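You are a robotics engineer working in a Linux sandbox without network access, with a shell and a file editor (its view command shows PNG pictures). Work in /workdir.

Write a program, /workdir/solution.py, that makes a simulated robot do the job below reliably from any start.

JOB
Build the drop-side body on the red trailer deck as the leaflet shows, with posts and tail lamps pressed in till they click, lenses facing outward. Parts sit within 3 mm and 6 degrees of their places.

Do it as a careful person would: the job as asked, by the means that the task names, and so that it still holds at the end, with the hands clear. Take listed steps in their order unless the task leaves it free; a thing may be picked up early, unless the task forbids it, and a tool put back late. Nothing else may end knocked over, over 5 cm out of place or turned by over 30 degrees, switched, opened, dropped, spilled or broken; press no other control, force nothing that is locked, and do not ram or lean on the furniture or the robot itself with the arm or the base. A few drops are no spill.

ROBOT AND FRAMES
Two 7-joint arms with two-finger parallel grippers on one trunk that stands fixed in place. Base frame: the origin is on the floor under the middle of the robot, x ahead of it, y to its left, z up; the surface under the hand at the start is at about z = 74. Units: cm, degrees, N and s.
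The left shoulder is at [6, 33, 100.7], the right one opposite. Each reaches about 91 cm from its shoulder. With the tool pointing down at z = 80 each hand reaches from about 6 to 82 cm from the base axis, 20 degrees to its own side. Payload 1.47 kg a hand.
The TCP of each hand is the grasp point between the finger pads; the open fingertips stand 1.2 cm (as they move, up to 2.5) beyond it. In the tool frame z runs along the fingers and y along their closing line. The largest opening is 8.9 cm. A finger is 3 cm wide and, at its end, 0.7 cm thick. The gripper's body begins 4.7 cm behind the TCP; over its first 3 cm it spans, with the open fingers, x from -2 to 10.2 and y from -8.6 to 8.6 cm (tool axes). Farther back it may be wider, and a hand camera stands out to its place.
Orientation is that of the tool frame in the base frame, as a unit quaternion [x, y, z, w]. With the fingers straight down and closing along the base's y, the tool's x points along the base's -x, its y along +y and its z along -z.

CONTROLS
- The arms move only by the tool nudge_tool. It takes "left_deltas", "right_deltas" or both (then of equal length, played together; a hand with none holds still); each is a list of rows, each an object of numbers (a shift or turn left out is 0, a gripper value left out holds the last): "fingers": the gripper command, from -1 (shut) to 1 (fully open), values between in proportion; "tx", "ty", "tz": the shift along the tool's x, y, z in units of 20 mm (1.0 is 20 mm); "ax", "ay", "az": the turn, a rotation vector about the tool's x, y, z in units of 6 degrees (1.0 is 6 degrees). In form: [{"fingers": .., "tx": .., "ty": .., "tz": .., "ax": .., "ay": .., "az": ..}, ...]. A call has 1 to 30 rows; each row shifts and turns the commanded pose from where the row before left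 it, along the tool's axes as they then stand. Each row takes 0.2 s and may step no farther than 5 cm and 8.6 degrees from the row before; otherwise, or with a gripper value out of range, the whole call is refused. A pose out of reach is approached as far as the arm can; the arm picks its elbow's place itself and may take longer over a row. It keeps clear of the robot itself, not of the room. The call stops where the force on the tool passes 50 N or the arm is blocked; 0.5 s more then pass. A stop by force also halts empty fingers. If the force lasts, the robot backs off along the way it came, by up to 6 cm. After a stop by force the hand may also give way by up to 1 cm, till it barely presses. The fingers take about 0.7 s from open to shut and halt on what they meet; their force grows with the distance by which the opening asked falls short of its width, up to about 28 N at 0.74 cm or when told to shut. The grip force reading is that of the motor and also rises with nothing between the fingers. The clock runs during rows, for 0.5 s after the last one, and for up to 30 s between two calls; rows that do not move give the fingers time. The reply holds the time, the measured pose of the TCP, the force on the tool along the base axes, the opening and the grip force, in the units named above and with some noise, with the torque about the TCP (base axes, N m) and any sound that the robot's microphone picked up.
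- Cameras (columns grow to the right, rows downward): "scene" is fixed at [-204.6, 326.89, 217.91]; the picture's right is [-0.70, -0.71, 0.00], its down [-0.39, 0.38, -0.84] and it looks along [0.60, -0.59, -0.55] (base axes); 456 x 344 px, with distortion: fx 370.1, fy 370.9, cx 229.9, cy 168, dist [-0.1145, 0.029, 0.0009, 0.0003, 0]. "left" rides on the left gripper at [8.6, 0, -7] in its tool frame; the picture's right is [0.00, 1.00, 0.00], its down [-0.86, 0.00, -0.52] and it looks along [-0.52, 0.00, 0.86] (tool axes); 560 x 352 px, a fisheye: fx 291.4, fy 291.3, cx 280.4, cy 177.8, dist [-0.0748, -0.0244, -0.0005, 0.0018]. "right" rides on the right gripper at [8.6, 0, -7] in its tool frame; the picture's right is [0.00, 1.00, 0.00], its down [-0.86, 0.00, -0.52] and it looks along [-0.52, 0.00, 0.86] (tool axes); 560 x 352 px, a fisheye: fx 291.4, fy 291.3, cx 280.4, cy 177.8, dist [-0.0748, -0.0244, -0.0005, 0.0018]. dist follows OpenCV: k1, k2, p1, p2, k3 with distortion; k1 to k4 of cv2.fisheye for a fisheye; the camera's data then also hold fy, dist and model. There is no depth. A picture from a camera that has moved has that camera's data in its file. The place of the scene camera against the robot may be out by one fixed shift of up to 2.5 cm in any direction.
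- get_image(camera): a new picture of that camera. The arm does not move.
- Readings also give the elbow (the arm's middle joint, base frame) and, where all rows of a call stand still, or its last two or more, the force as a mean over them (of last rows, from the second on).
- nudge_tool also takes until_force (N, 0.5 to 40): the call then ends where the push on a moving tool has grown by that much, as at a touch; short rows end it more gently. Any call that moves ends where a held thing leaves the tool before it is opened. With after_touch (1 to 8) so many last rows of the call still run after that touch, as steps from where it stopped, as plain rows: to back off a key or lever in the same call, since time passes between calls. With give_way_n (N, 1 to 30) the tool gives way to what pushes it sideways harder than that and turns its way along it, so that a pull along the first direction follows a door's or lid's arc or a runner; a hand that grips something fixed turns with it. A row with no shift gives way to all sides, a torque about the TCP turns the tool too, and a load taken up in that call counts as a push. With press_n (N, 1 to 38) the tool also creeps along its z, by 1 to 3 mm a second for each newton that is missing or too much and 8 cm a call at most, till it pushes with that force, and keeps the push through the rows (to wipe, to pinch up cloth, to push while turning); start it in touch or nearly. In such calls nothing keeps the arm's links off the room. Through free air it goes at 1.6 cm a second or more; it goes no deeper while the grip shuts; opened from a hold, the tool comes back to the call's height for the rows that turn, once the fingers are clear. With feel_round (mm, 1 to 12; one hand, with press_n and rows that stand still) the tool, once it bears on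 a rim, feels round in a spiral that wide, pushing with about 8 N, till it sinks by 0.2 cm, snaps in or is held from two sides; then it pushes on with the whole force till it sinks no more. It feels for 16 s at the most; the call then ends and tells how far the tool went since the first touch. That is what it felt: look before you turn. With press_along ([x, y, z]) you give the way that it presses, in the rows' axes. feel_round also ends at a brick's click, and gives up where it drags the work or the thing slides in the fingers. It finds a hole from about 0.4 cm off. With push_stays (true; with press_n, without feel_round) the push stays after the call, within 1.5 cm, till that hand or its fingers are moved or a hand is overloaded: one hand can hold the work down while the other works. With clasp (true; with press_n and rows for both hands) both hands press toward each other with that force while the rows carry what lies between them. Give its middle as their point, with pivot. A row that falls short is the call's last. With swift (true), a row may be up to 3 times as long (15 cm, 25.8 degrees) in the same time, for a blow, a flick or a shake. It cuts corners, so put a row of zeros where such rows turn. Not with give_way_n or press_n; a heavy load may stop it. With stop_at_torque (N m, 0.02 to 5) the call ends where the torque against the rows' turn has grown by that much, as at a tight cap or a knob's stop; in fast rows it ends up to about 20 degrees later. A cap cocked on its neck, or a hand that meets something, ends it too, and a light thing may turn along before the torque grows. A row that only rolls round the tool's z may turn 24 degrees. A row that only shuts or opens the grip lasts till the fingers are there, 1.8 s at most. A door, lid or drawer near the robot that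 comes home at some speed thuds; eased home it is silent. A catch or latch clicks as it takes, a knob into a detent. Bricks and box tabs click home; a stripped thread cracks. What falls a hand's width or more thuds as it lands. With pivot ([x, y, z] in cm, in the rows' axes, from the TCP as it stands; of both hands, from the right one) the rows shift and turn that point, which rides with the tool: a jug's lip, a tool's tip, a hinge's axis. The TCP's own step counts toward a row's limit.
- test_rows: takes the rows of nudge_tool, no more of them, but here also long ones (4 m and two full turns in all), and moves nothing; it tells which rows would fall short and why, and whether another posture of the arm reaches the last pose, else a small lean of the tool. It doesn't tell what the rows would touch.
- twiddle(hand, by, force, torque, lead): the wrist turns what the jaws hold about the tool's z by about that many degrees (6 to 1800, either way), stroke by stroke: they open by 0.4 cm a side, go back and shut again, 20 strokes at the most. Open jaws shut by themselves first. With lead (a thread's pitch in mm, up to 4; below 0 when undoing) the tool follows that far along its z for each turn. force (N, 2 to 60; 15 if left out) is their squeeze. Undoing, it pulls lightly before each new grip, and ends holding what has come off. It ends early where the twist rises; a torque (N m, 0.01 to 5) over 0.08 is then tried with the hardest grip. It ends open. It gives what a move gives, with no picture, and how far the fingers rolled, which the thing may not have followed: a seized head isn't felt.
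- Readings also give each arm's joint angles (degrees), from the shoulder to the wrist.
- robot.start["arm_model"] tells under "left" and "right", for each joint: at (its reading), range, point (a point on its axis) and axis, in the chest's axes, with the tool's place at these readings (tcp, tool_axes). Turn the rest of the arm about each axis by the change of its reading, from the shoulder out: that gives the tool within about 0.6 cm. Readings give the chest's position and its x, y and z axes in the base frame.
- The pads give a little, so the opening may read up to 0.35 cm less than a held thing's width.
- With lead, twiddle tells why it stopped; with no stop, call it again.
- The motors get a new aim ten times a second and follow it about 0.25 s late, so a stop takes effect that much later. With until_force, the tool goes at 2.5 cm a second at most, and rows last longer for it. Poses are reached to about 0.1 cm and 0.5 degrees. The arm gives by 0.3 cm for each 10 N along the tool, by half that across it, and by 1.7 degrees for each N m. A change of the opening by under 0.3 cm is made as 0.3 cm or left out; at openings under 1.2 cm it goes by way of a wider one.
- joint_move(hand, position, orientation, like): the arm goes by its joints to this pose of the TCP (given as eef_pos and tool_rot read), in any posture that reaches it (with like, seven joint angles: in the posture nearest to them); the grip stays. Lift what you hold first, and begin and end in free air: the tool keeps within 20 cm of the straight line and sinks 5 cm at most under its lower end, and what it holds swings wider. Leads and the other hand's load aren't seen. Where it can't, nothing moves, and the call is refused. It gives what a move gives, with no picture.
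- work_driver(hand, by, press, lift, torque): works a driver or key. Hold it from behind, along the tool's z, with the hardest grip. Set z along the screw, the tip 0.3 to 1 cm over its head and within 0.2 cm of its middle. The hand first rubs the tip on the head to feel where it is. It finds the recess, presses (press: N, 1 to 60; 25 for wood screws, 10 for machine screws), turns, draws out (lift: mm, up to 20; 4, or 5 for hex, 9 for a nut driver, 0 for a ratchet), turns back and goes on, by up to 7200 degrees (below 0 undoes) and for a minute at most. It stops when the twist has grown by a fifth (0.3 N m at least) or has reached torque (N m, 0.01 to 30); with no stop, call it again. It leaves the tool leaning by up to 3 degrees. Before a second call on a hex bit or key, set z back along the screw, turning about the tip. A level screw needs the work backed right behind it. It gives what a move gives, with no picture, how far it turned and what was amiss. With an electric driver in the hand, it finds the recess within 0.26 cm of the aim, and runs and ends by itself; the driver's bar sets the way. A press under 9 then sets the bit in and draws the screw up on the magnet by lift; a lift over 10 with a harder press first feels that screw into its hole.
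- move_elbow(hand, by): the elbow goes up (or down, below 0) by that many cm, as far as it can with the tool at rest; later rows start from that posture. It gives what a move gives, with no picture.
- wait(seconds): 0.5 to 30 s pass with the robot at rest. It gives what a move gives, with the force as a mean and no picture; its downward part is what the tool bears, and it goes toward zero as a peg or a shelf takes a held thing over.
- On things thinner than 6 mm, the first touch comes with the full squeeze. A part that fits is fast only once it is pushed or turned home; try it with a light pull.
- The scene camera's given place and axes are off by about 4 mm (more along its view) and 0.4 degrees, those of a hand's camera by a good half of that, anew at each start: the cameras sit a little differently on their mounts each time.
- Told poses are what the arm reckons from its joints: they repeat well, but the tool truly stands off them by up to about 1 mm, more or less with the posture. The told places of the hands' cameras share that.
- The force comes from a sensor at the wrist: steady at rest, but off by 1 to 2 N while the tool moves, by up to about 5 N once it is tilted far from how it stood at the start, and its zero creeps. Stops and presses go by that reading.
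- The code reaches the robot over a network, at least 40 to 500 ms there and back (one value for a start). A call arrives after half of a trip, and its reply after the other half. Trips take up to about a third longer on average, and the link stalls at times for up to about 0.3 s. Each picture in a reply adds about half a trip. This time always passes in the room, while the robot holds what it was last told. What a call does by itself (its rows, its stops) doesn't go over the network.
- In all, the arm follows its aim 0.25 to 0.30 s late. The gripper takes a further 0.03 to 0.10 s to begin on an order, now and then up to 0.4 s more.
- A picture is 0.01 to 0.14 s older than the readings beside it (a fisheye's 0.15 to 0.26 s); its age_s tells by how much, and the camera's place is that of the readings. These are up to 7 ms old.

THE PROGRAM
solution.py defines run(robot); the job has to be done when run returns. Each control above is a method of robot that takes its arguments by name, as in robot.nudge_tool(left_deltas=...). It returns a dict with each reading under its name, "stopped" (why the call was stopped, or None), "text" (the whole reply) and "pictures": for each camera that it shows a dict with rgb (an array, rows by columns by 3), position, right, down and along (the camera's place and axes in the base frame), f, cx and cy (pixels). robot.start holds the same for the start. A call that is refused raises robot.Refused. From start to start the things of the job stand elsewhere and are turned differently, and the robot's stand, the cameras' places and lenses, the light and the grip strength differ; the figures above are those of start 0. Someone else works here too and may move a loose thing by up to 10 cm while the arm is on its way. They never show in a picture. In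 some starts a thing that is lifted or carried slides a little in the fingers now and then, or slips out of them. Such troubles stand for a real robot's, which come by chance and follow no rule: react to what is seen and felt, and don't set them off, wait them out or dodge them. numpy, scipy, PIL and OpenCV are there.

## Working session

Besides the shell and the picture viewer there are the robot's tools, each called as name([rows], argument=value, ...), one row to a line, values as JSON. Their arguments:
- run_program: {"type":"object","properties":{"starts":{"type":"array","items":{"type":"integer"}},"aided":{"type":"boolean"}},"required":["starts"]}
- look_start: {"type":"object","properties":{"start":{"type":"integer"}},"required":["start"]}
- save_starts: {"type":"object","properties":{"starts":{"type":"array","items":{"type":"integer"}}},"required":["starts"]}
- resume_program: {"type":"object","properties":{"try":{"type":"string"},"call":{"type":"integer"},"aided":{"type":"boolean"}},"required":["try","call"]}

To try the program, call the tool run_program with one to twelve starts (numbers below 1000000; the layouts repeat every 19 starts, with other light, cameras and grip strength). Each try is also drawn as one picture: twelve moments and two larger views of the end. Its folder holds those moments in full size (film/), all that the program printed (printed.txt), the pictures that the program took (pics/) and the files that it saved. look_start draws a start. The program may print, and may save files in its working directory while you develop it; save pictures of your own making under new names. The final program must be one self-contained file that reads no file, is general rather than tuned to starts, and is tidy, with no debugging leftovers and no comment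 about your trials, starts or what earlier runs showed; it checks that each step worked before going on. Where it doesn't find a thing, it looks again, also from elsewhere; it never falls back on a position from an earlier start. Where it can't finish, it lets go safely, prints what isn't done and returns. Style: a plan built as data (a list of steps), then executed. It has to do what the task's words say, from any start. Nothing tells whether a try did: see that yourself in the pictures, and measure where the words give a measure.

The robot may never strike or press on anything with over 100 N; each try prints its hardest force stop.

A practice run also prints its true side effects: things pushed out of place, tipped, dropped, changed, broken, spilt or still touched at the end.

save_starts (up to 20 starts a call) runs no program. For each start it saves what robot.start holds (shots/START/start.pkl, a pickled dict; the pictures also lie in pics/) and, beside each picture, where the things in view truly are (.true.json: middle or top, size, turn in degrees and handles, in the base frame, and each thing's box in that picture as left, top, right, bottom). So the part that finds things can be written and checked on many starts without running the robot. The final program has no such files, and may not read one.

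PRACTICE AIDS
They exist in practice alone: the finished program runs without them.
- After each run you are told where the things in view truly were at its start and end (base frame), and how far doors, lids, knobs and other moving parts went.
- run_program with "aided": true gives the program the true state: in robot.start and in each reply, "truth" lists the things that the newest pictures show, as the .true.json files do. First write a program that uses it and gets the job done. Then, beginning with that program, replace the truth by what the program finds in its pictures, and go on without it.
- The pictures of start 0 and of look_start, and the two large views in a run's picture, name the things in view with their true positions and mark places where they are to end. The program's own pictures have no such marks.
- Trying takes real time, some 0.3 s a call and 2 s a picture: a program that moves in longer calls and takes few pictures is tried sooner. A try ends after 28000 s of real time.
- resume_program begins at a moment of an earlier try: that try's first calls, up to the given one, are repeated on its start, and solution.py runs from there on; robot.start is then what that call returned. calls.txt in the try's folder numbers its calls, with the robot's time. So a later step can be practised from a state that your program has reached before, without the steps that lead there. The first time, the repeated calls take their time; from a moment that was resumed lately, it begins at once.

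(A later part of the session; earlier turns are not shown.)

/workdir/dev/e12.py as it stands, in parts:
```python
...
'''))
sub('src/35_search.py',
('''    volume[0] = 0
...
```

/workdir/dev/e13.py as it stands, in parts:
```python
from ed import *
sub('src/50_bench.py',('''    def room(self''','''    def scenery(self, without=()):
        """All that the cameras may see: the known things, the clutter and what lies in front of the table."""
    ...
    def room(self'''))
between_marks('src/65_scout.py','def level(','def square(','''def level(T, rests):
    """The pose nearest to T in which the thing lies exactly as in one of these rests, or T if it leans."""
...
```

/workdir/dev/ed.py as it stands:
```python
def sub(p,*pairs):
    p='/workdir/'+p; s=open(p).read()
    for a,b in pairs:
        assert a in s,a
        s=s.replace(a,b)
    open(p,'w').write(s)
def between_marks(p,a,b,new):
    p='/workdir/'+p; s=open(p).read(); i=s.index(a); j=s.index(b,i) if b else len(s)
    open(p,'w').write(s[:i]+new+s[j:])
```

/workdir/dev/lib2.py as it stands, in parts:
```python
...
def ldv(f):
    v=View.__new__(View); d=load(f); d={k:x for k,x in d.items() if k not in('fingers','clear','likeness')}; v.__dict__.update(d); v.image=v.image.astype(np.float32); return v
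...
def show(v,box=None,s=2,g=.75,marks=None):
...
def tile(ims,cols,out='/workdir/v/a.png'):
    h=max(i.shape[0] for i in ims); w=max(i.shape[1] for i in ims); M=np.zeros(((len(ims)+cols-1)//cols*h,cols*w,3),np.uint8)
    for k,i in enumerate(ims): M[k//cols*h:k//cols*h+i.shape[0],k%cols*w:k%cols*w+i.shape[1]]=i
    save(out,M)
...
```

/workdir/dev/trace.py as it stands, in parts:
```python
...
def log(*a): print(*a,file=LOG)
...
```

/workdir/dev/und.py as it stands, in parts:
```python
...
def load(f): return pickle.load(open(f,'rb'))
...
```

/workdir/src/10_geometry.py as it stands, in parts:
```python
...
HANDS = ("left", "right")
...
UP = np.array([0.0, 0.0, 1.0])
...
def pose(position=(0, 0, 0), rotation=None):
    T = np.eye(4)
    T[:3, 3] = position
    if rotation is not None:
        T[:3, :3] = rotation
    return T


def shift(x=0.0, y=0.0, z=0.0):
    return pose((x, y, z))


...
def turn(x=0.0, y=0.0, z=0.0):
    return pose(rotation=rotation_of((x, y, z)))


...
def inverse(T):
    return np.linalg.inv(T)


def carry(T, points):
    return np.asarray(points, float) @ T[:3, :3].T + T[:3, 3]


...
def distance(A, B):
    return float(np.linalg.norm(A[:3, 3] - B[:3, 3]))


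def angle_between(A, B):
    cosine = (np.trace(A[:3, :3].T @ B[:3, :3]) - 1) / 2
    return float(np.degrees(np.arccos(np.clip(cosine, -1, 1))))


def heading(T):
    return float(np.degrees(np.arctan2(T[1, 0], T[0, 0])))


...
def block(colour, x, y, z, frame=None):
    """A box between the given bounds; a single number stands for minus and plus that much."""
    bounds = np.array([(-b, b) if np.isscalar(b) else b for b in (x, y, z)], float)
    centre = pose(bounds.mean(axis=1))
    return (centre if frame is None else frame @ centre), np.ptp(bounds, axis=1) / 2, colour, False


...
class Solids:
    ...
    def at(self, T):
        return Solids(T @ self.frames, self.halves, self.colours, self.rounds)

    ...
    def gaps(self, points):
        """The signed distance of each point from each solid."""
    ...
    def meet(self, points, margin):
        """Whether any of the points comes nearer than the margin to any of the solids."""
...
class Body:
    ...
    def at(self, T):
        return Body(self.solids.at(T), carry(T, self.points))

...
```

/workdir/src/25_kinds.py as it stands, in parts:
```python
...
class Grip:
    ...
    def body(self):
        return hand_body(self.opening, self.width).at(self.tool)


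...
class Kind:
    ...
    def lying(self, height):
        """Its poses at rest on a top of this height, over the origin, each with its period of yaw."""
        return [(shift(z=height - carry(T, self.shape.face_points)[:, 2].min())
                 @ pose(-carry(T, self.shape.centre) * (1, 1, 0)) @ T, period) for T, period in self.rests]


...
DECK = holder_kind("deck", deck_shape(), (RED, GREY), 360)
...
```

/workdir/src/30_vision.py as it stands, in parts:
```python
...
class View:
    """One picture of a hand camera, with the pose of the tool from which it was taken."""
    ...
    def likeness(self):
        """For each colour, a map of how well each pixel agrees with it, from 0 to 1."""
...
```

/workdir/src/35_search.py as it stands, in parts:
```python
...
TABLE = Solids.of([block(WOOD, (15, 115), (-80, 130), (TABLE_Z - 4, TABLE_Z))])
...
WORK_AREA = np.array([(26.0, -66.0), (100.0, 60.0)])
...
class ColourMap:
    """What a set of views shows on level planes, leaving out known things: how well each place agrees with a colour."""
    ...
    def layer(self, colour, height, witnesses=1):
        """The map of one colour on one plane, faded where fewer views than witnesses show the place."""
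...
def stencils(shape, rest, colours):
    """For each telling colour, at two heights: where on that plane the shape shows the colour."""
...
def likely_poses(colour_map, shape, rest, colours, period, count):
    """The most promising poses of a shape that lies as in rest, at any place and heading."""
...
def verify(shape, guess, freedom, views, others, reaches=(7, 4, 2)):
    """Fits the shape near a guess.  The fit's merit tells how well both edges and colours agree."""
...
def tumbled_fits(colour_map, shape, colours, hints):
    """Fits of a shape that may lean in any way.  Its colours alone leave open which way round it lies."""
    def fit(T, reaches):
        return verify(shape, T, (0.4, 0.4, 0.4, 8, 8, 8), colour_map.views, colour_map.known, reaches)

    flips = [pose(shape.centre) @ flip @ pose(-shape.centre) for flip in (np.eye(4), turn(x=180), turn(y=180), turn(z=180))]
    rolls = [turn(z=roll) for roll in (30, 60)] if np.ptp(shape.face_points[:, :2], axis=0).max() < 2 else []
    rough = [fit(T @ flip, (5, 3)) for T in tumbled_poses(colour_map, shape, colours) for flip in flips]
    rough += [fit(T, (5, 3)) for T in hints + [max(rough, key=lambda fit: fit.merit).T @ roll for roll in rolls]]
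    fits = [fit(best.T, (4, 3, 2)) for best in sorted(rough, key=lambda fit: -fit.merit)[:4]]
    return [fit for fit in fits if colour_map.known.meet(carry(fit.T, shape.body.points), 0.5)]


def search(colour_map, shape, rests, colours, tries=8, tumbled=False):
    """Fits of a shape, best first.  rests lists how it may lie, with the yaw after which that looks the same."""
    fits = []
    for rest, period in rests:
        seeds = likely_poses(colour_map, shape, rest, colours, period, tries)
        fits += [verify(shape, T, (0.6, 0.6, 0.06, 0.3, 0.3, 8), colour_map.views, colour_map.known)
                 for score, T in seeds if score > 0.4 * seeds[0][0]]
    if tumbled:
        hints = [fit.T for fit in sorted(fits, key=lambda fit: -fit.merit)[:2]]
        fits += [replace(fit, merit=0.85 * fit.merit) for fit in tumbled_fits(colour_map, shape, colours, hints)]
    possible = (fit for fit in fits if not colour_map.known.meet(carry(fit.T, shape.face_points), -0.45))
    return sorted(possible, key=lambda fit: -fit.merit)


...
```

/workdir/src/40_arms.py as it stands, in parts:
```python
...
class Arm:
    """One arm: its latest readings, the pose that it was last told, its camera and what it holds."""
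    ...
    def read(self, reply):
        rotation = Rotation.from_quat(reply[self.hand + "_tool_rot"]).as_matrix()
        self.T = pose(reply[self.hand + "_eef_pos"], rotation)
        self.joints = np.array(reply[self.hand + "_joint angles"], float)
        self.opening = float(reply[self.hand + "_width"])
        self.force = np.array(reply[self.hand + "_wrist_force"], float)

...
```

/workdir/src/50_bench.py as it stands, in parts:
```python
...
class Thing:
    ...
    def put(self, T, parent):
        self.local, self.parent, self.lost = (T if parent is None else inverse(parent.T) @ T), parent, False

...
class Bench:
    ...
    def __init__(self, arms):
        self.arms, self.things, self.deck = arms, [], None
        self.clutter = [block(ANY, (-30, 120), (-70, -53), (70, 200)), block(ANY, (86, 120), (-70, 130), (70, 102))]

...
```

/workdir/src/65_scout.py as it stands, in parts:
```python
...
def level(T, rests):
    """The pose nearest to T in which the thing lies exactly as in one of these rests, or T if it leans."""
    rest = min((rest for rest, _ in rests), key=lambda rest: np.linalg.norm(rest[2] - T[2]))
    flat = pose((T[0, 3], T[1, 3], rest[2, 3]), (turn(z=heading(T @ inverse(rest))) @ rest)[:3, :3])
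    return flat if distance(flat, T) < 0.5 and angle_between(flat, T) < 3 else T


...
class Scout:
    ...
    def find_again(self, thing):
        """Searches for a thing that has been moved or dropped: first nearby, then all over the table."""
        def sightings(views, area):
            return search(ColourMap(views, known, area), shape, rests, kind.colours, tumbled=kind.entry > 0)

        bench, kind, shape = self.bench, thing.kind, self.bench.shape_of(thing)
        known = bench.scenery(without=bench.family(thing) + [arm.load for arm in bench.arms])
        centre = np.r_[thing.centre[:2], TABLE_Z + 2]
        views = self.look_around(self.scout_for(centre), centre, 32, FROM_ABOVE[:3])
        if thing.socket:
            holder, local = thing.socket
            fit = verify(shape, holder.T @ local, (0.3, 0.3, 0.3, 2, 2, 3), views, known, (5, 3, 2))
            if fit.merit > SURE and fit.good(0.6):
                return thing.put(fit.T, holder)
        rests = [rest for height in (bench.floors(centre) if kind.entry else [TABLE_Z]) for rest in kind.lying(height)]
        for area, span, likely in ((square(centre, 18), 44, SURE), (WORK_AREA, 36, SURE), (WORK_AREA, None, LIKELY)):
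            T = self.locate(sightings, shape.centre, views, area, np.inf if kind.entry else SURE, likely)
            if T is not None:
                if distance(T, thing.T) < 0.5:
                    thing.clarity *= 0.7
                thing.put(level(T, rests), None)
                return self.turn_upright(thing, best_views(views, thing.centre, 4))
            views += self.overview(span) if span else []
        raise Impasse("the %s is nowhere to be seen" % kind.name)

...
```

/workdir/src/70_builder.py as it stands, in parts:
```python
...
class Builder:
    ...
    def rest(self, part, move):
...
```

View /workdir/v/a.png

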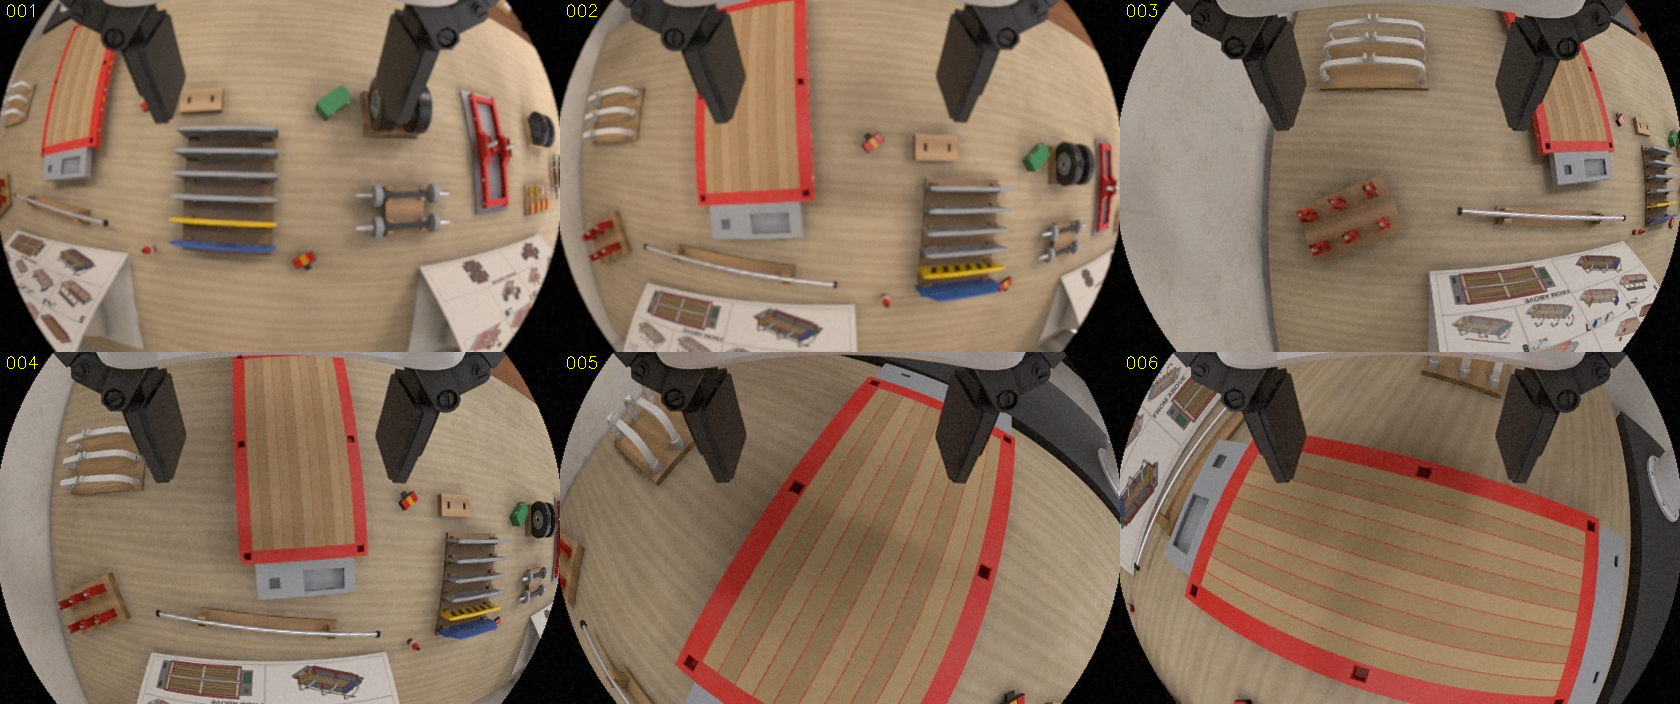

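```bash
cd /workdir/dev && cat > y30.py <<'EOF'
from lib2 import *
st=load('/workdir/shots/7/start.pkl')
class Rb: start=st
arms=[Arm(Rb,h) for h in HANDS]
vs=[View(a.hand,st['pictures'][a.hand],a.T,a.mount,a.balance) for a in arms]+[ldv(f'/workdir/runs/020_start7/v_{i:03d}.pkl') for i in (1,2,3,4)]
print([a.balance for a in arms])
cm=ColourMap(vs,TABLE,WORK_AREA); rest,period=DECK.lying(74)[0]
for sc,T in likely_poses(cm,DECK.shape,rest,DECK.colours,period,8):
    f=verify(DECK.shape,T,(0.6,0.6,0.06,0.3,0.3,8),vs,TABLE); print('%.2f'%sc,T[:3,3],round(heading(T)),'%.2f %.2f'%(f.support,f.merit),f.T[:3,3])
T=shift(45.5,-5.8,78.6)@turn(z=-176); f=verify(DECK.shape,T,(0.6,0.6,0.06,0.3,0.3,8),vs,TABLE); print(f.support,f.merit)
ims=[]
for c,h,a,k in stencils(DECK.shape,rest,DECK.colours):
    print(c,h,a); ims.append(np.dstack([cv2.resize((255*cm.layer(c,h)).astype(np.uint8),None,fx=1.5,fy=1.5)]*3))
ims+=[np.dstack([(255*vs[i].likeness[c]).astype(np.uint8)]*3) for i,c in((5,RED),(5,GREY),(1,RED),(1,GREY))]
tile(ims,3)
EOF
OMP_NUM_THREADS=1 python y30.py
```

```text
[array([1.09, 1.  , 0.98]), array([1.02, 1.  , 1.06])]
0.49 [45.5  -6.04 78.6 ] -175 0.60 0.42 [45.55 -5.88 78.32]
0.43 [45.7  -5.96 78.6 ] 5 0.53 0.35 [45.55 -5.86 78.32]
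0.32 [45.5  -5.58 78.6 ] 178 0.60 0.41 [45.55 -5.73 78.31]
0.21 [45.9  -9.66 78.6 ] -173 0.18 0.09 [45.81 -9.49 78.51]
0.20 [45.5  -2.42 78.6 ] -178 0.30 0.15 [45.41 -2.74 78.41]
0.19 [46.74 -8.98 78.6 ] -158 0.10 0.05 [46.66 -8.89 78.59]
0.18 [46.1  -9.56 78.6 ] 5 0.18 0.09 [45.82 -9.06 78.52]
0.18 [46.32 -2.68 78.6 ] 166 0.10 0.05 [46.26 -2.76 78.59]
0.7013355051241944 0.48271234651825573
2 77.5 960.8571
2 78.5 1001.38776
7 78.5 894.87756
7 78.0 865.51013
```

View /workdir/v/a.png

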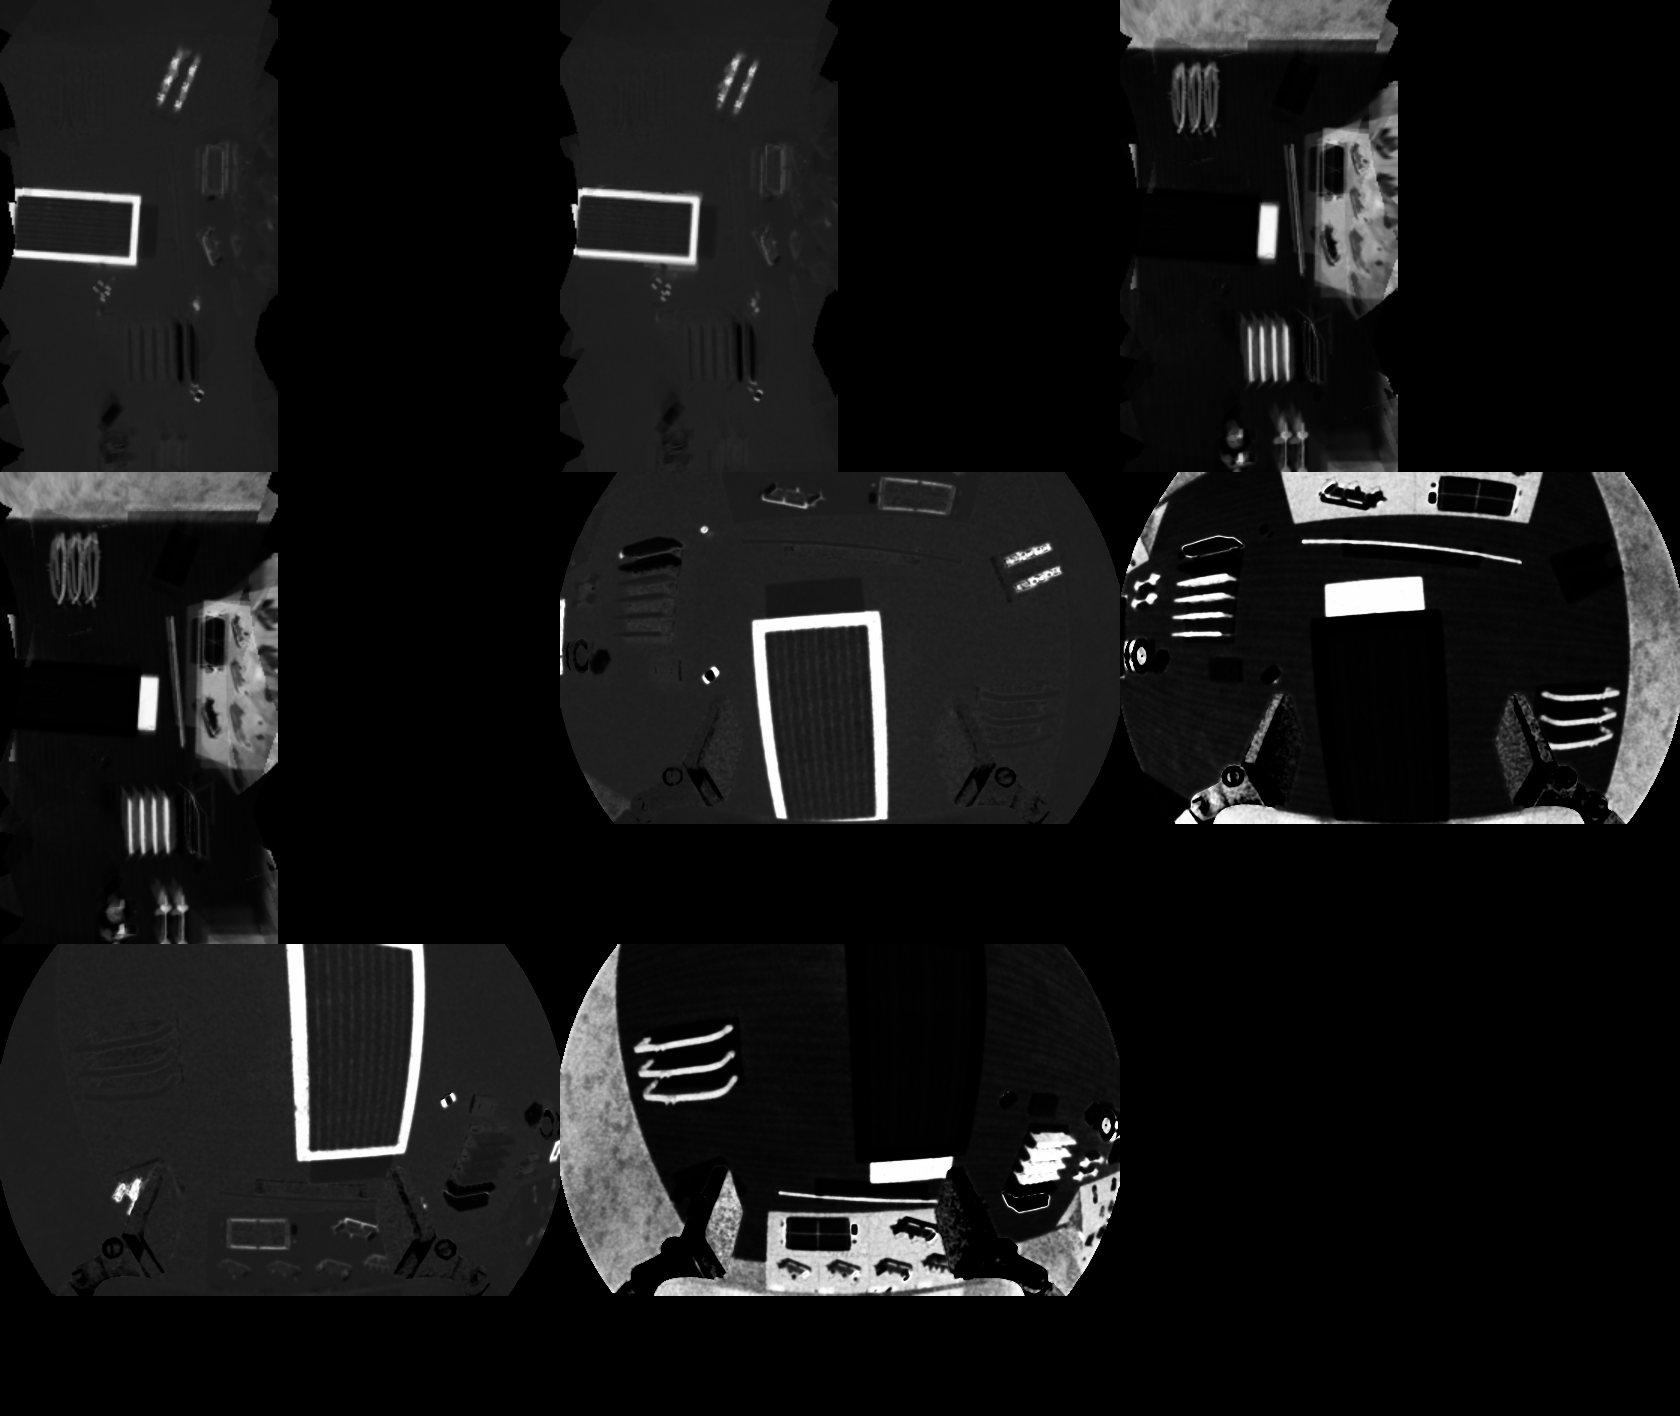

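```bash
cd /workdir/dev && cat > e14.py <<'EOF'
from ed import *
sub('src/35_search.py',('''    if tumbled:
        hints =''','''    fits = [fit for fit in fits if not colour_map.known.meet(carry(fit.T, shape.face_points) + 0.6 * UP, -0.45)]
    if tumbled:
        hints ='''),
('''    possible = (fit for fit in fits if not colour_map.known.meet(carry(fit.T, shape.face_points), -0.45))
    return sorted(possible,''','''    return sorted(fits,'''),
('''    return [fit for fit in fits if colour_map.known.meet(carry(fit.T, shape.body.points), 0.5)]''',
'''    return [fit for fit in fits if abs(colour_map.known.gaps(carry(fit.T, shape.body.points)).min()) < 0.5]'''))
sub('src/65_scout.py',(', or T if it leans."""','."""'),
('''    flat = pose((T[0, 3], T[1, 3], rest[2, 3]), (turn(z=heading(T @ inverse(rest))) @ rest)[:3, :3])
    return flat if distance(flat, T) < 0.5 and angle_between(flat, T) < 3 else T
''','''    return pose((T[0, 3], T[1, 3], rest[2, 3]), (turn(z=heading(T @ inverse(rest))) @ rest)[:3, :3])
'''),
('''                thing.put(level(T, rests), None)
''','''                flat = level(T, rests)
                thing.put(T if kind.entry and (distance(flat, T) > 0.4 or angle_between(flat, T) > 3) else flat, None)
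'''))
sub('src/50_bench.py',('''        self.clutter = [block(ANY, (-30, 120), (-70, -53), (70, 200)),''','''        wall = min([-53] + [arm.body.at(arm.T).points[:, 1].min() - 2 for arm in arms])
        self.clutter = [block(ANY, (-30, 120), (-90, wall), (70, 200)),'''))
EOF
python e14.py; cd ..; grep -E "FORCED|FOUND|TROUBLE [^f]|GIVE|search|END" runs/020_start1/log.txt | tail -n +10 | cut -c1-130 | sed 's/  */ /g'
```

```text
 search 0.25 [74.4 6.7 76.1]
 search 0.72 0.24 [54.2 18. 74.8]
FORCED DROP tail lamp swing -0.13 [41.48 5.91 87.66]
 search 0.72 0.63 0.55 [58. 11.8 74.6]
 search 0.72 0.59 0.43 [58. 11.8 74.6]
 FOUND [58.03 11.82 74.60] up [-1.00 0.00 0.00] NoneType truth None
GIVE UP no hand can bring a tail lamp to its place
FORCED DROP fire extinguisher swing 0.14 [72.74 7.35 88.85]
 search 0.30 0.29 0.26 [67.3 4.8 80.4]
 search 0.14 0.13 0.12 [67.4 4.4 80.2]
 search 0.06 0.06 0.04 [ 68. -12.5 79.2]
 search 0.05 0.05 0.04 [63. 18.7 76. ]
 search 0.18 0.17 0.16 [65.1 4.7 74.6]
 search 0.07 0.05 0.04 [68.1 4.3 80.7]
 search 0.09 0.08 0.08 [66.5 4.9 80. ]
 search 0.06 0.05 0.05 [50.5 5.8 79.2]
 search 0.12 0.12 0.11 [67.9 4.5 80.2]
 search 0.20 0.17 0.16 [67.4 4.2 80.7]
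 FOUND [67.44 4.17 80.71] up [0.41 0.20 -0.89] NoneType truth None
 TROUBLE the fire extinguisher was not where it had been
 search 0.24 0.20 0.18 [66.5 4.6 81. ]
 search 0.07 0.06 0.05 [67.4 5.5 80.7]
 search 0.16 0.14 0.13 [52.2 4.3 80.3]
 search 0.12 0.12 0.07 [ 67.4 -10.8 80.1]
 search 0.44 0.31 0.29 [49.3 -0.8 74.6]
 search 0.05 0.04 0.04 [51.6 3.6 80.7]
 FOUND [49.25 -0.80 74.62] up [-1.00 0.00 0.00] NoneType truth None
GIVE UP no hand can bring a fire extinguisher to its place
FORCED DROP toolbox swing 0.84 [53.54 8.82 89.05]
 search 0.96 0.81 0.81 [53.4 8.9 80.1]
 search 0.76 0.70 0.64 [53.4 8.9 80.1]
 FOUND [53.41 8.87 80.08] up [0.00 0.00 1.00] NoneType truth ('[-0.01 0.03 0.02]', 0)
 TROUBLE the post slipped out of the fingers
 search 0.75 0.70 0.67 [ 69. -28.3 74.8]
 search 0.68 0.58 0.57 [ 69. -28.3 74.8]
 FOUND [69.00 -28.29 74.80] up [-1.00 0.00 0.00] NoneType truth ('[0.10 0.09 0.00]', 90)
FORCED DROP post swing 0.38 [72.88 -37.51 91.39]
 search 0.50 0.47 0.47 [ 72.9 -37.4 77.7]
 search 0.40 0.40 0.09 [ 72.9 -37.4 78. ]
 FOUND [72.87 -37.43 77.70] up [-0.00 -0.01 1.00] NoneType truth ('[0.13 0.03 0.10]', 0)
GIVE UP no hand can bring a post to its place
FORCED DROP side panel swing 0.48 [73.10 3.11 89.48]
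 search 0.62 0.62 0.61 [73.2 3.3 76.2]
 search 0.41 0.41 0.41 [73.1 2.1 76.3]
 FOUND [73.24 3.26 76.22] up [0.00 0.02 1.00] NoneType truth ('[-0.04 0.04 0.08]', 0)
FORCED DROP tailgate lift [74.42 22.84 79.90]
 FOUND [74.46 22.82 77.23] up [-0.00 0.02 1.00] Thing truth ('[-0.06 0.58 -0.13]', 0)
 TROUBLE the roof bow is not in its place
 search 0.06 0.06 0.05 [56.7 3.9 89.5]
 search 0.51 0.48 0.05 [59.2 5.7 87.3]
 FOUND [59.20 5.68 87.35] up [-0.05 -0.22 0.97] NoneType truth ('[0.00 0.02 0.05]', 14)
FORCED DROP roof bow swing 0.24 [54.26 -41.13 98.76]
 search 0.49 0.46 0.40 [ 49.6 -48.1 76.5]
 search 0.46 0.35 0.12 [ 49.6 -48.1 76.5]
 FOUND [49.57 -48.08 76.45] up [0.01 0.98 -0.20] NoneType truth ('[-0.07 -0.02 -0.05]', 103)
 TROUBLE the fingers missed the roof bow
 TROUBLE the fingers missed the roof bow
 TROUBLE the fingers missed the roof bow
 TROUBLE the fingers missed the roof bow
 TROUBLE the fingers missed the roof bow
 TROUBLE the fingers missed the roof bow
GIVE UP the fingers missed the roof bow
 TROUBLE the bow rack was not where it had been
 search 0.21 0.11 [ 49.6 -37.6 78.5]
 search 0.18 0.05 0.05 [ 49.3 -37. 78.5]
 search 0.17 0.05 0.05 [ 49.5 -37.3 78.5]
 search 0.20 0.07 0.05 [ 49.9 -37.6 78.5]
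 search 0.24 0.07 0.06 [ 50. -37.6 78.5]
 search 0.04 0.04 0.03 [ 93.3 -49.1 78.5]
 search 0.20 0.06 0.05 [ 49.6 -37.2 78.5]
 search 0.20 0.07 0.06 [ 49.6 -37.2 78.5]
 FOUND [49.56 -37.16 74.50] up [0.00 0.00 1.00] NoneType truth None
 TROUBLE the bow rack was not where it had been
 search 0.31 0.23 0.18 [ 49.5 -37.5 78.5]
 FOUND [49.53 -37.55 74.50] up [0.00 0.00 1.00] NoneType truth None
 TROUBLE the fingers missed the roof bow
 TROUBLE the bow rack was not where it had been
 search 0.12 0.09 0.09 [ 49.3 -44.1 78.5]
 search 0.09 0.08 0.07 [ 49.7 -43.7 78.5]
 search 0.07 0.06 0.05 [ 49.1 -43.1 78.5]
 search 0.09 0.06 0.05 [ 88.4 -40.8 78.5]
 search 0.06 0.05 0.04 [ 96. -41.1 78.5]
 search 0.07 0.07 0.05 [ 48.2 -41.9 78.5]
 search 0.03 0.02 0.02 [92.9 20.9 78.5]
 search 0.05 0.05 0.04 [ 95.5 -41.2 78.5]
 search 0.05 0.04 0.04 [ 92.8 -39.6 78.5]
 search 0.05 0.04 0.02 [ 92.8 -41.5 78.5]
GIVE UP the bow rack is nowhere to be seen
 TROUBLE the bow rack was not where it had been
 search 0.09 0.08 0.08 [ 50. -43.9 78.5]
 search 0.07 0.07 0.06 [ 48.8 -42.7 78.5]
 search 0.07 0.06 0.06 [ 51.2 -44.5 78.5]
 search 0.06 0.06 0.05 [ 46.5 -39.6 78.5]
 search 0.06 0.06 0.06 [ 89.1 -39.1 78.5]
 search 0.06 0.06 0.04 [ 96.5 -41.1 78.5]
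 search 0.07 0.06 0.06 [ 50.3 -43.6 78.5]
 search 0.05 0.05 0.03 [87.2 18.8 78.5]
 search 0.06 0.05 0.05 [ 95.4 -41.1 78.5]
 search 0.04 0.03 0.03 [ 92.9 -39.9 78.5]
 search 0.05 0.05 0.04 [87.1 18.3 78.5]
 search 0.05 0.03 0.02 [ 93.1 -41.1 78.5]
GIVE UP the bow rack is nowhere to be seen
FORCED DROP ridge pole lift [76.26 -16.21 80.30]
 search 0.26 0.25 0.24 [ 76.2 -17.5 75.1]
 search 0.17 0.17 0.17 [ 75.8 -16.8 77.7]
 search 0.33 0.33 0.32 [ 76.2 -16.4 77.4]
 FOUND [76.16 -16.36 77.37] up [0.01 -0.18 -0.98] NoneType truth ('[0.04 0.26 0.03]', 11)
 TROUBLE the ridge pole is not in its place
 search 0.28 0.26 0.25 [60.6 -9.3 79. ]
 search 0.30 0.30 0.29 [60.4 -5.2 85.1]
 FOUND [60.44 -5.19 85.13] up [0.07 -0.89 -0.44] NoneType truth ('[-0.24 -6.81 -0.43]', 56)
 TROUBLE the ridge pole lies otherwise than it seemed
 TROUBLE the ridge pole was not where it had been
 search 0.19 0.18 0.18 [60.6 -3.4 85. ]
 search 0.15 0.11 0.11 [ 60.6 -12.6 79. ]
 search 0.13 0.13 0.10 [ 60.5 -15.1 79. ]
 search 0.27 0.26 0.26 [ 59.9 -18.8 84.1]
 search 0.15 0.13 0.08 [61.4 -3.1 79. ]
 search 0.18 0.17 0.16 [ 61. -12.7 79. ]
 search 0.28 0.28 0.27 [60.2 -9.2 85.1]
 search 0.14 0.14 0.14 [60.7 0.3 85.6]
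 search 0.31 0.29 0.29 [60.3 -8. 84.9]
 search 0.24 0.24 0.24 [59.1 9. 83.5]
 FOUND [60.34 -7.99 84.89] up [0.07 -0.04 1.00] NoneType truth ('[-0.14 -4.01 -0.19]', 56)
 TROUBLE the ridge pole was not where it had been
 search 0.27 0.24 0.24 [60.3 -8.9 79. ]
 search 0.06 0.05 0.05 [61.1 -4.3 79. ]
 search 0.16 0.08 0.08 [ 56.6 -15.8 79. ]
 search 0.09 0.06 0.05 [60.4 -9.1 85.7]
 search 0.21 0.21 0.21 [60.2 -9.1 85.2]
 search 0.33 0.33 0.33 [ 60.2 -12.3 84.6]
 FOUND [60.17 -12.31 84.63] up [0.08 0.19 -0.98] NoneType truth ('[0.03 0.31 0.07]', 56)
 TROUBLE the ridge pole is not in its place
 search 0.27 0.25 0.23 [ 60.5 -16.2 79. ]
 search 0.19 0.19 0.18 [60.9 -9.8 79. ]
 search 0.29 0.29 0.29 [ 60.4 -11.4 84.6]
 search 0.36 0.35 0.35 [60.3 4. 84.7]
 FOUND [60.29 4.01 84.72] up [-0.16 0.98 -0.11] NoneType truth ('[0.11 -16.31 -0.02]', 146)
 TROUBLE the ridge pole was not where it had been
 search 0.14 0.14 0.14 [ 60.3 -11.1 85.2]
 search 0.19 0.17 0.16 [61.2 -8.6 79. ]
 search 0.18 0.18 0.18 [60.9 7.8 85.7]
 search 0.22 0.22 0.22 [60.6 7.9 85.3]
 search 0.18 0.17 0.16 [98.2 28.4 79. ]
 search 0.15 0.15 0.15 [103.1 33.2 75.1]
 search 0.12 0.11 0.10 [102.3 23.6 76. ]
 search 0.15 0.12 0.10 [ 56.6 -10.8 79. ]
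 search 0.16 0.15 0.15 [61.6 -2.2 79. ]
 search 0.22 0.22 0.22 [ 60.5 -11.2 84. ]
 FOUND [60.55 -11.16 83.98] up [-0.18 0.42 -0.89] NoneType truth ('[-0.15 -1.14 0.72]', 146)
 TROUBLE the ridge pole was not where it had been
GIVE UP the ridge pole was not where it had been
END real 2975 cpu 527 mem 846
```

```bash
cd /workdir; grep -E "FORCED|FOUND|TROUBLE [^f]|GIVE|search|END" runs/020_start2/log.txt | tail -n +10 | cut -c1-130 | sed 's/  */ /g' | uniq -c | sed 's/^ *1 //'
```

```text
 search 0.24 [62.6 20.1 76.1]
 search 0.78 [54.1 28. 74.8]
FORCED DROP tail lamp swing 0.51 [34.42 8.09 87.64]
 search 0.72 0.60 0.56 [39.6 1. 79.2]
 search 0.56 0.52 0.39 [39.6 1.1 79.2]
 FOUND [39.60 1.05 79.19] up [-1.00 0.00 0.00] NoneType truth None
FORCED DROP tail lamp swing 0.51 [57.16 5.31 90.45]
 search 0.19 0.15 0.14 [ 42.4 -10.6 74.6]
 search 0.03 0.03 0.02 [ 46.2 -12.2 75.3]
 search 0.76 0.68 0.54 [46.8 26.2 74.6]
 FOUND [46.77 26.23 74.60] up [-1.00 0.00 0.00] NoneType truth ('[0.23 0.07 -0.00]', 90)
FORCED DROP toolbox swing 0.84 [65.95 -1.16 88.84]
 search 0.86 0.86 0.75 [69.7 10.4 75.5]
 search 0.89 0.81 0.79 [69.7 10.3 75.6]
 FOUND [69.70 10.33 75.52] up [0.00 0.00 -1.00] NoneType truth ('[0.10 -0.03 -0.02]', 180)
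      7  TROUBLE there is no clear way for the left hand
GIVE UP there is no clear way for the left hand
FORCED DROP post lift [71.48 -37.70 81.44]
 FOUND [71.34 -37.67 78.31] up [-0.00 0.01 1.00] Thing truth ('[-0.04 -0.13 0.19]', 0)
FORCED DROP post swing 0.37 [67.46 -13.54 91.35]
 search 0.86 0.77 0.76 [ 73.2 -14.9 74.8]
 search 0.89 0.76 0.76 [ 73.2 -14.9 74.8]
 FOUND [73.21 -14.88 74.80] up [-1.00 0.00 0.00] NoneType truth ('[-14.71 -1.32 6.30]', 0)
FORCED DROP side panel swing 0.71 [62.66 12.07 90.10]
 search 0.68 0.68 0.67 [62.7 12.1 76.3]
 search 0.52 0.52 0.52 [62.6 12.1 76.4]
 FOUND [62.70 12.10 76.30] up [-0.01 -0.01 -1.00] NoneType truth ('[0.10 -0.00 0.00]', 0)
      7  TROUBLE there is no clear way for the left hand
GIVE UP there is no clear way for the left hand
FORCED DROP side panel lift [67.51 37.36 80.12]
 FOUND [67.45 37.44 77.17] up [-0.00 0.00 1.00] Thing truth ('[0.05 0.06 -0.07]', 0)
FORCED DROP side panel lift [70.71 37.05 80.04]
 FOUND [70.77 37.22 77.10] up [-0.00 0.00 1.00] Thing truth ('[0.13 0.08 -0.00]', 0)
FORCED DROP side panel swing 0.10 [72.94 30.42 90.60]
 search 0.48 0.40 0.35 [69. 31.3 75. ]
 search 0.41 0.41 0.41 [69.8 30.9 77. ]
 FOUND [69.82 30.90 76.98] up [-0.04 0.58 -0.81] NoneType truth ('[-0.12 0.00 -0.38]', 132)
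GIVE UP no hand can bring a side panel to its place
GIVE UP no hand can bring a headboard to its place
FORCED DROP roof bow lift [43.58 -34.39 81.90]
 FOUND [43.58 -34.38 78.98] up [0.01 0.01 1.00] Thing truth ('[0.02 -0.12 0.02]', 0)
END real 1278 cpu 113 mem 526
```

```bash
cd /workdir; python dev/lg.py 020_start2 | grep -A4 -E "FORCED DROP (toolbox|side panel swing 0.71)" | cut -c1-420; echo; python dev/lg.py 020_start1 | grep -A6 -E "FORCED DROP roof" | cut -c1-420; grep -B1 -E "GIVE UP no hand" runs/020_start[12]/log.txt | grep resume
```

```text
191 FORCED DROP toolbox swing 0.84 [65.95 -1.16 88.84] | TROUBLE forced drop | FIND AGAIN toolbox <043> <044> <045> | search 0.86 0.86 0.75 [69.7 10.4 75.5] <046> <047> | search 0.89 0.81 0.79 [69.7 10.3 75.6] | FOUND [69.70 10.33 75.52] up [0.00 0.00 -1.00] NoneType truth ('[0.10 -0.03 -0.02]', 180)
207 TAKE toolbox L/0@69,10 <048> tool(-.04 0 .01 -0.1|.97) w5.59
215 OFFER toolbox L/90@50,1 | TROUBLE there is no clear way for the left hand
215 OFFER toolbox L/90@50,1 | TROUBLE there is no clear way for the left hand
215 OFFER toolbox L/90@50,1 | TROUBLE there is no clear way for the left hand
--
385 FORCED DROP side panel swing 0.71 [62.66 12.07 90.10] | TROUBLE forced drop | FIND AGAIN side panel <075> <076> <077> | search 0.68 0.68 0.67 [62.7 12.1 76.3] <078> <079> | search 0.52 0.52 0.52 [62.6 12.1 76.4] | FOUND [62.70 12.10 76.30] up [-0.01 -0.01 -1.00] NoneType truth ('[0.10 -0.00 0.00]', 0)
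399 TAKE side panel L/1@62,12 <080> pane(-.02 -.01 0 -0.1|.98) w0.55
407 OFFER side panel L/90@58,2 | TROUBLE there is no clear way for the left hand
407 OFFER side panel L/90@58,2 | TROUBLE there is no clear way for the left hand
407 OFFER side panel L/90@58,2 | TROUBLE there is no clear way for the left hand

545 FORCED DROP roof bow swing 0.24 [54.26 -41.13 98.76] | TROUBLE forced drop | FIND AGAIN roof bow <136> <137> <138> | search 0.49 0.46 0.40 [ 49.6 -48.1  76.5] <139> <140> | search 0.46 0.35 0.12 [ 49.6 -48.1  76.5] | FOUND [49.57 -48.08 76.45] up [0.01 0.98 -0.20] NoneType truth ('[-0.07 -0.02 -0.05]', 103)
560 TAKE roof bow R/9@53,-47 <141> bow(.03 .09 0 -0.1|.84) w0.65
568 OFFER roof bow R/56@38,-3 <142> load(.00 0 0 0.0|.00)
572 TAKE roof bow L/54@38,-3 <143> bow(-.03 -.05 0 0.6|.07) w0.00 | TROUBLE the fingers missed the roof bow
579 OFFER roof bow R/56@38,-3 <144> load(0 0 0 -0.0|.00)
581 TAKE roof bow L/54@38,-3 <145> bow(-.08 .01 0 -0.2|.06) w0.00 | TROUBLE the fingers missed the roof bow
587 OFFER roof bow R/56@38,-3 <146> load(0 0 0 -0.0|.00)
runs/020_start1/log.txt-== resume at 84
runs/020_start1/log.txt-== resume at 205
runs/020_start1/log.txt-== resume at 366
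runs/020_start2/log.txt-== resume at 497
runs/020_start2/log.txt-== resume at 515
```

```bash
cd /workdir/dev; cat y18.py; python y18.py 020_start1 1 3 141:bow 142:bow 143:bow >/dev/null; cp ../v/a.png ../v/b.png; cat > y31.py <<'EOF'
from lib2 import *
import re
ims=[]
for r,pat,c in [('020_start1','FORCED DROP tail lamp',(58,11.8,74.6)),('020_start1','FORCED DROP post swing',(72.9,-37.4,77)),('020_start2','FORCED DROP side panel swing 0.10',(69.8,30.9,77))]:
    L=open(f'/workdir/runs/{r}/log.txt').read(); seg=L[L.index(pat):]; seg=seg[:seg.index('FOUND')]; i=re.findall(r'look \w (\d+)',seg)[-2]
    ims.append(show(ldv(f'/workdir/runs/{r}/v_{i}.pkl'),(c,280,176),2))
b=cv2.imread('/workdir/v/b.png')[...,::-1]; w=b.shape[1]//3
tile([np.ascontiguousarray(b[:,k*w:(k+1)*w]) for k in range(3)]+ims,3)
EOF
python y31.py
```

```text
from lib2 import *
KINDS={k.name:k for k in (DECK,COMB,POST_BLOCK,BOW_RACK,POLE_REST,LEAFLET,TOOLBOX,LAMP,EXTINGUISHER,LAMP_BLOCK,POST,BOW,POLE,SIDE_PANEL,TAILGATE,HEADBOARD)}
# y18.py run zoom cols id:kind ...
run=glob.glob('/workdir/runs/'+sys.argv[1]+'*')[0]; ims=[]
for a in sys.argv[4:]:
    i,*ks=a.split(':'); v=ldv(f'{run}/v_{int(i):03d}.pkl'); marks=[]
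    for k in ks:
        T=min([(T,n) for n,T,p in v.things if k in n],key=lambda e:np.linalg.norm(carry(e[0],KINDS[e[1]].shape.centre)-v.tool[:3,3])+(50 if e[1]!=k and any(n==k for n,_,_ in v.things) else 0))
        o=Solids.join([TABLE,v.fingers]+[KINDS[n].shape.solids.at(t) for n,t,p in v.things if t is not T[0]]); marks+=edge_marks(v,KINDS[T[1]].shape,T[0],o)
    ims.append(show(v,(40,0,520,352),float(sys.argv[2]),marks=marks))
tile(ims,int(sys.argv[3]))
```

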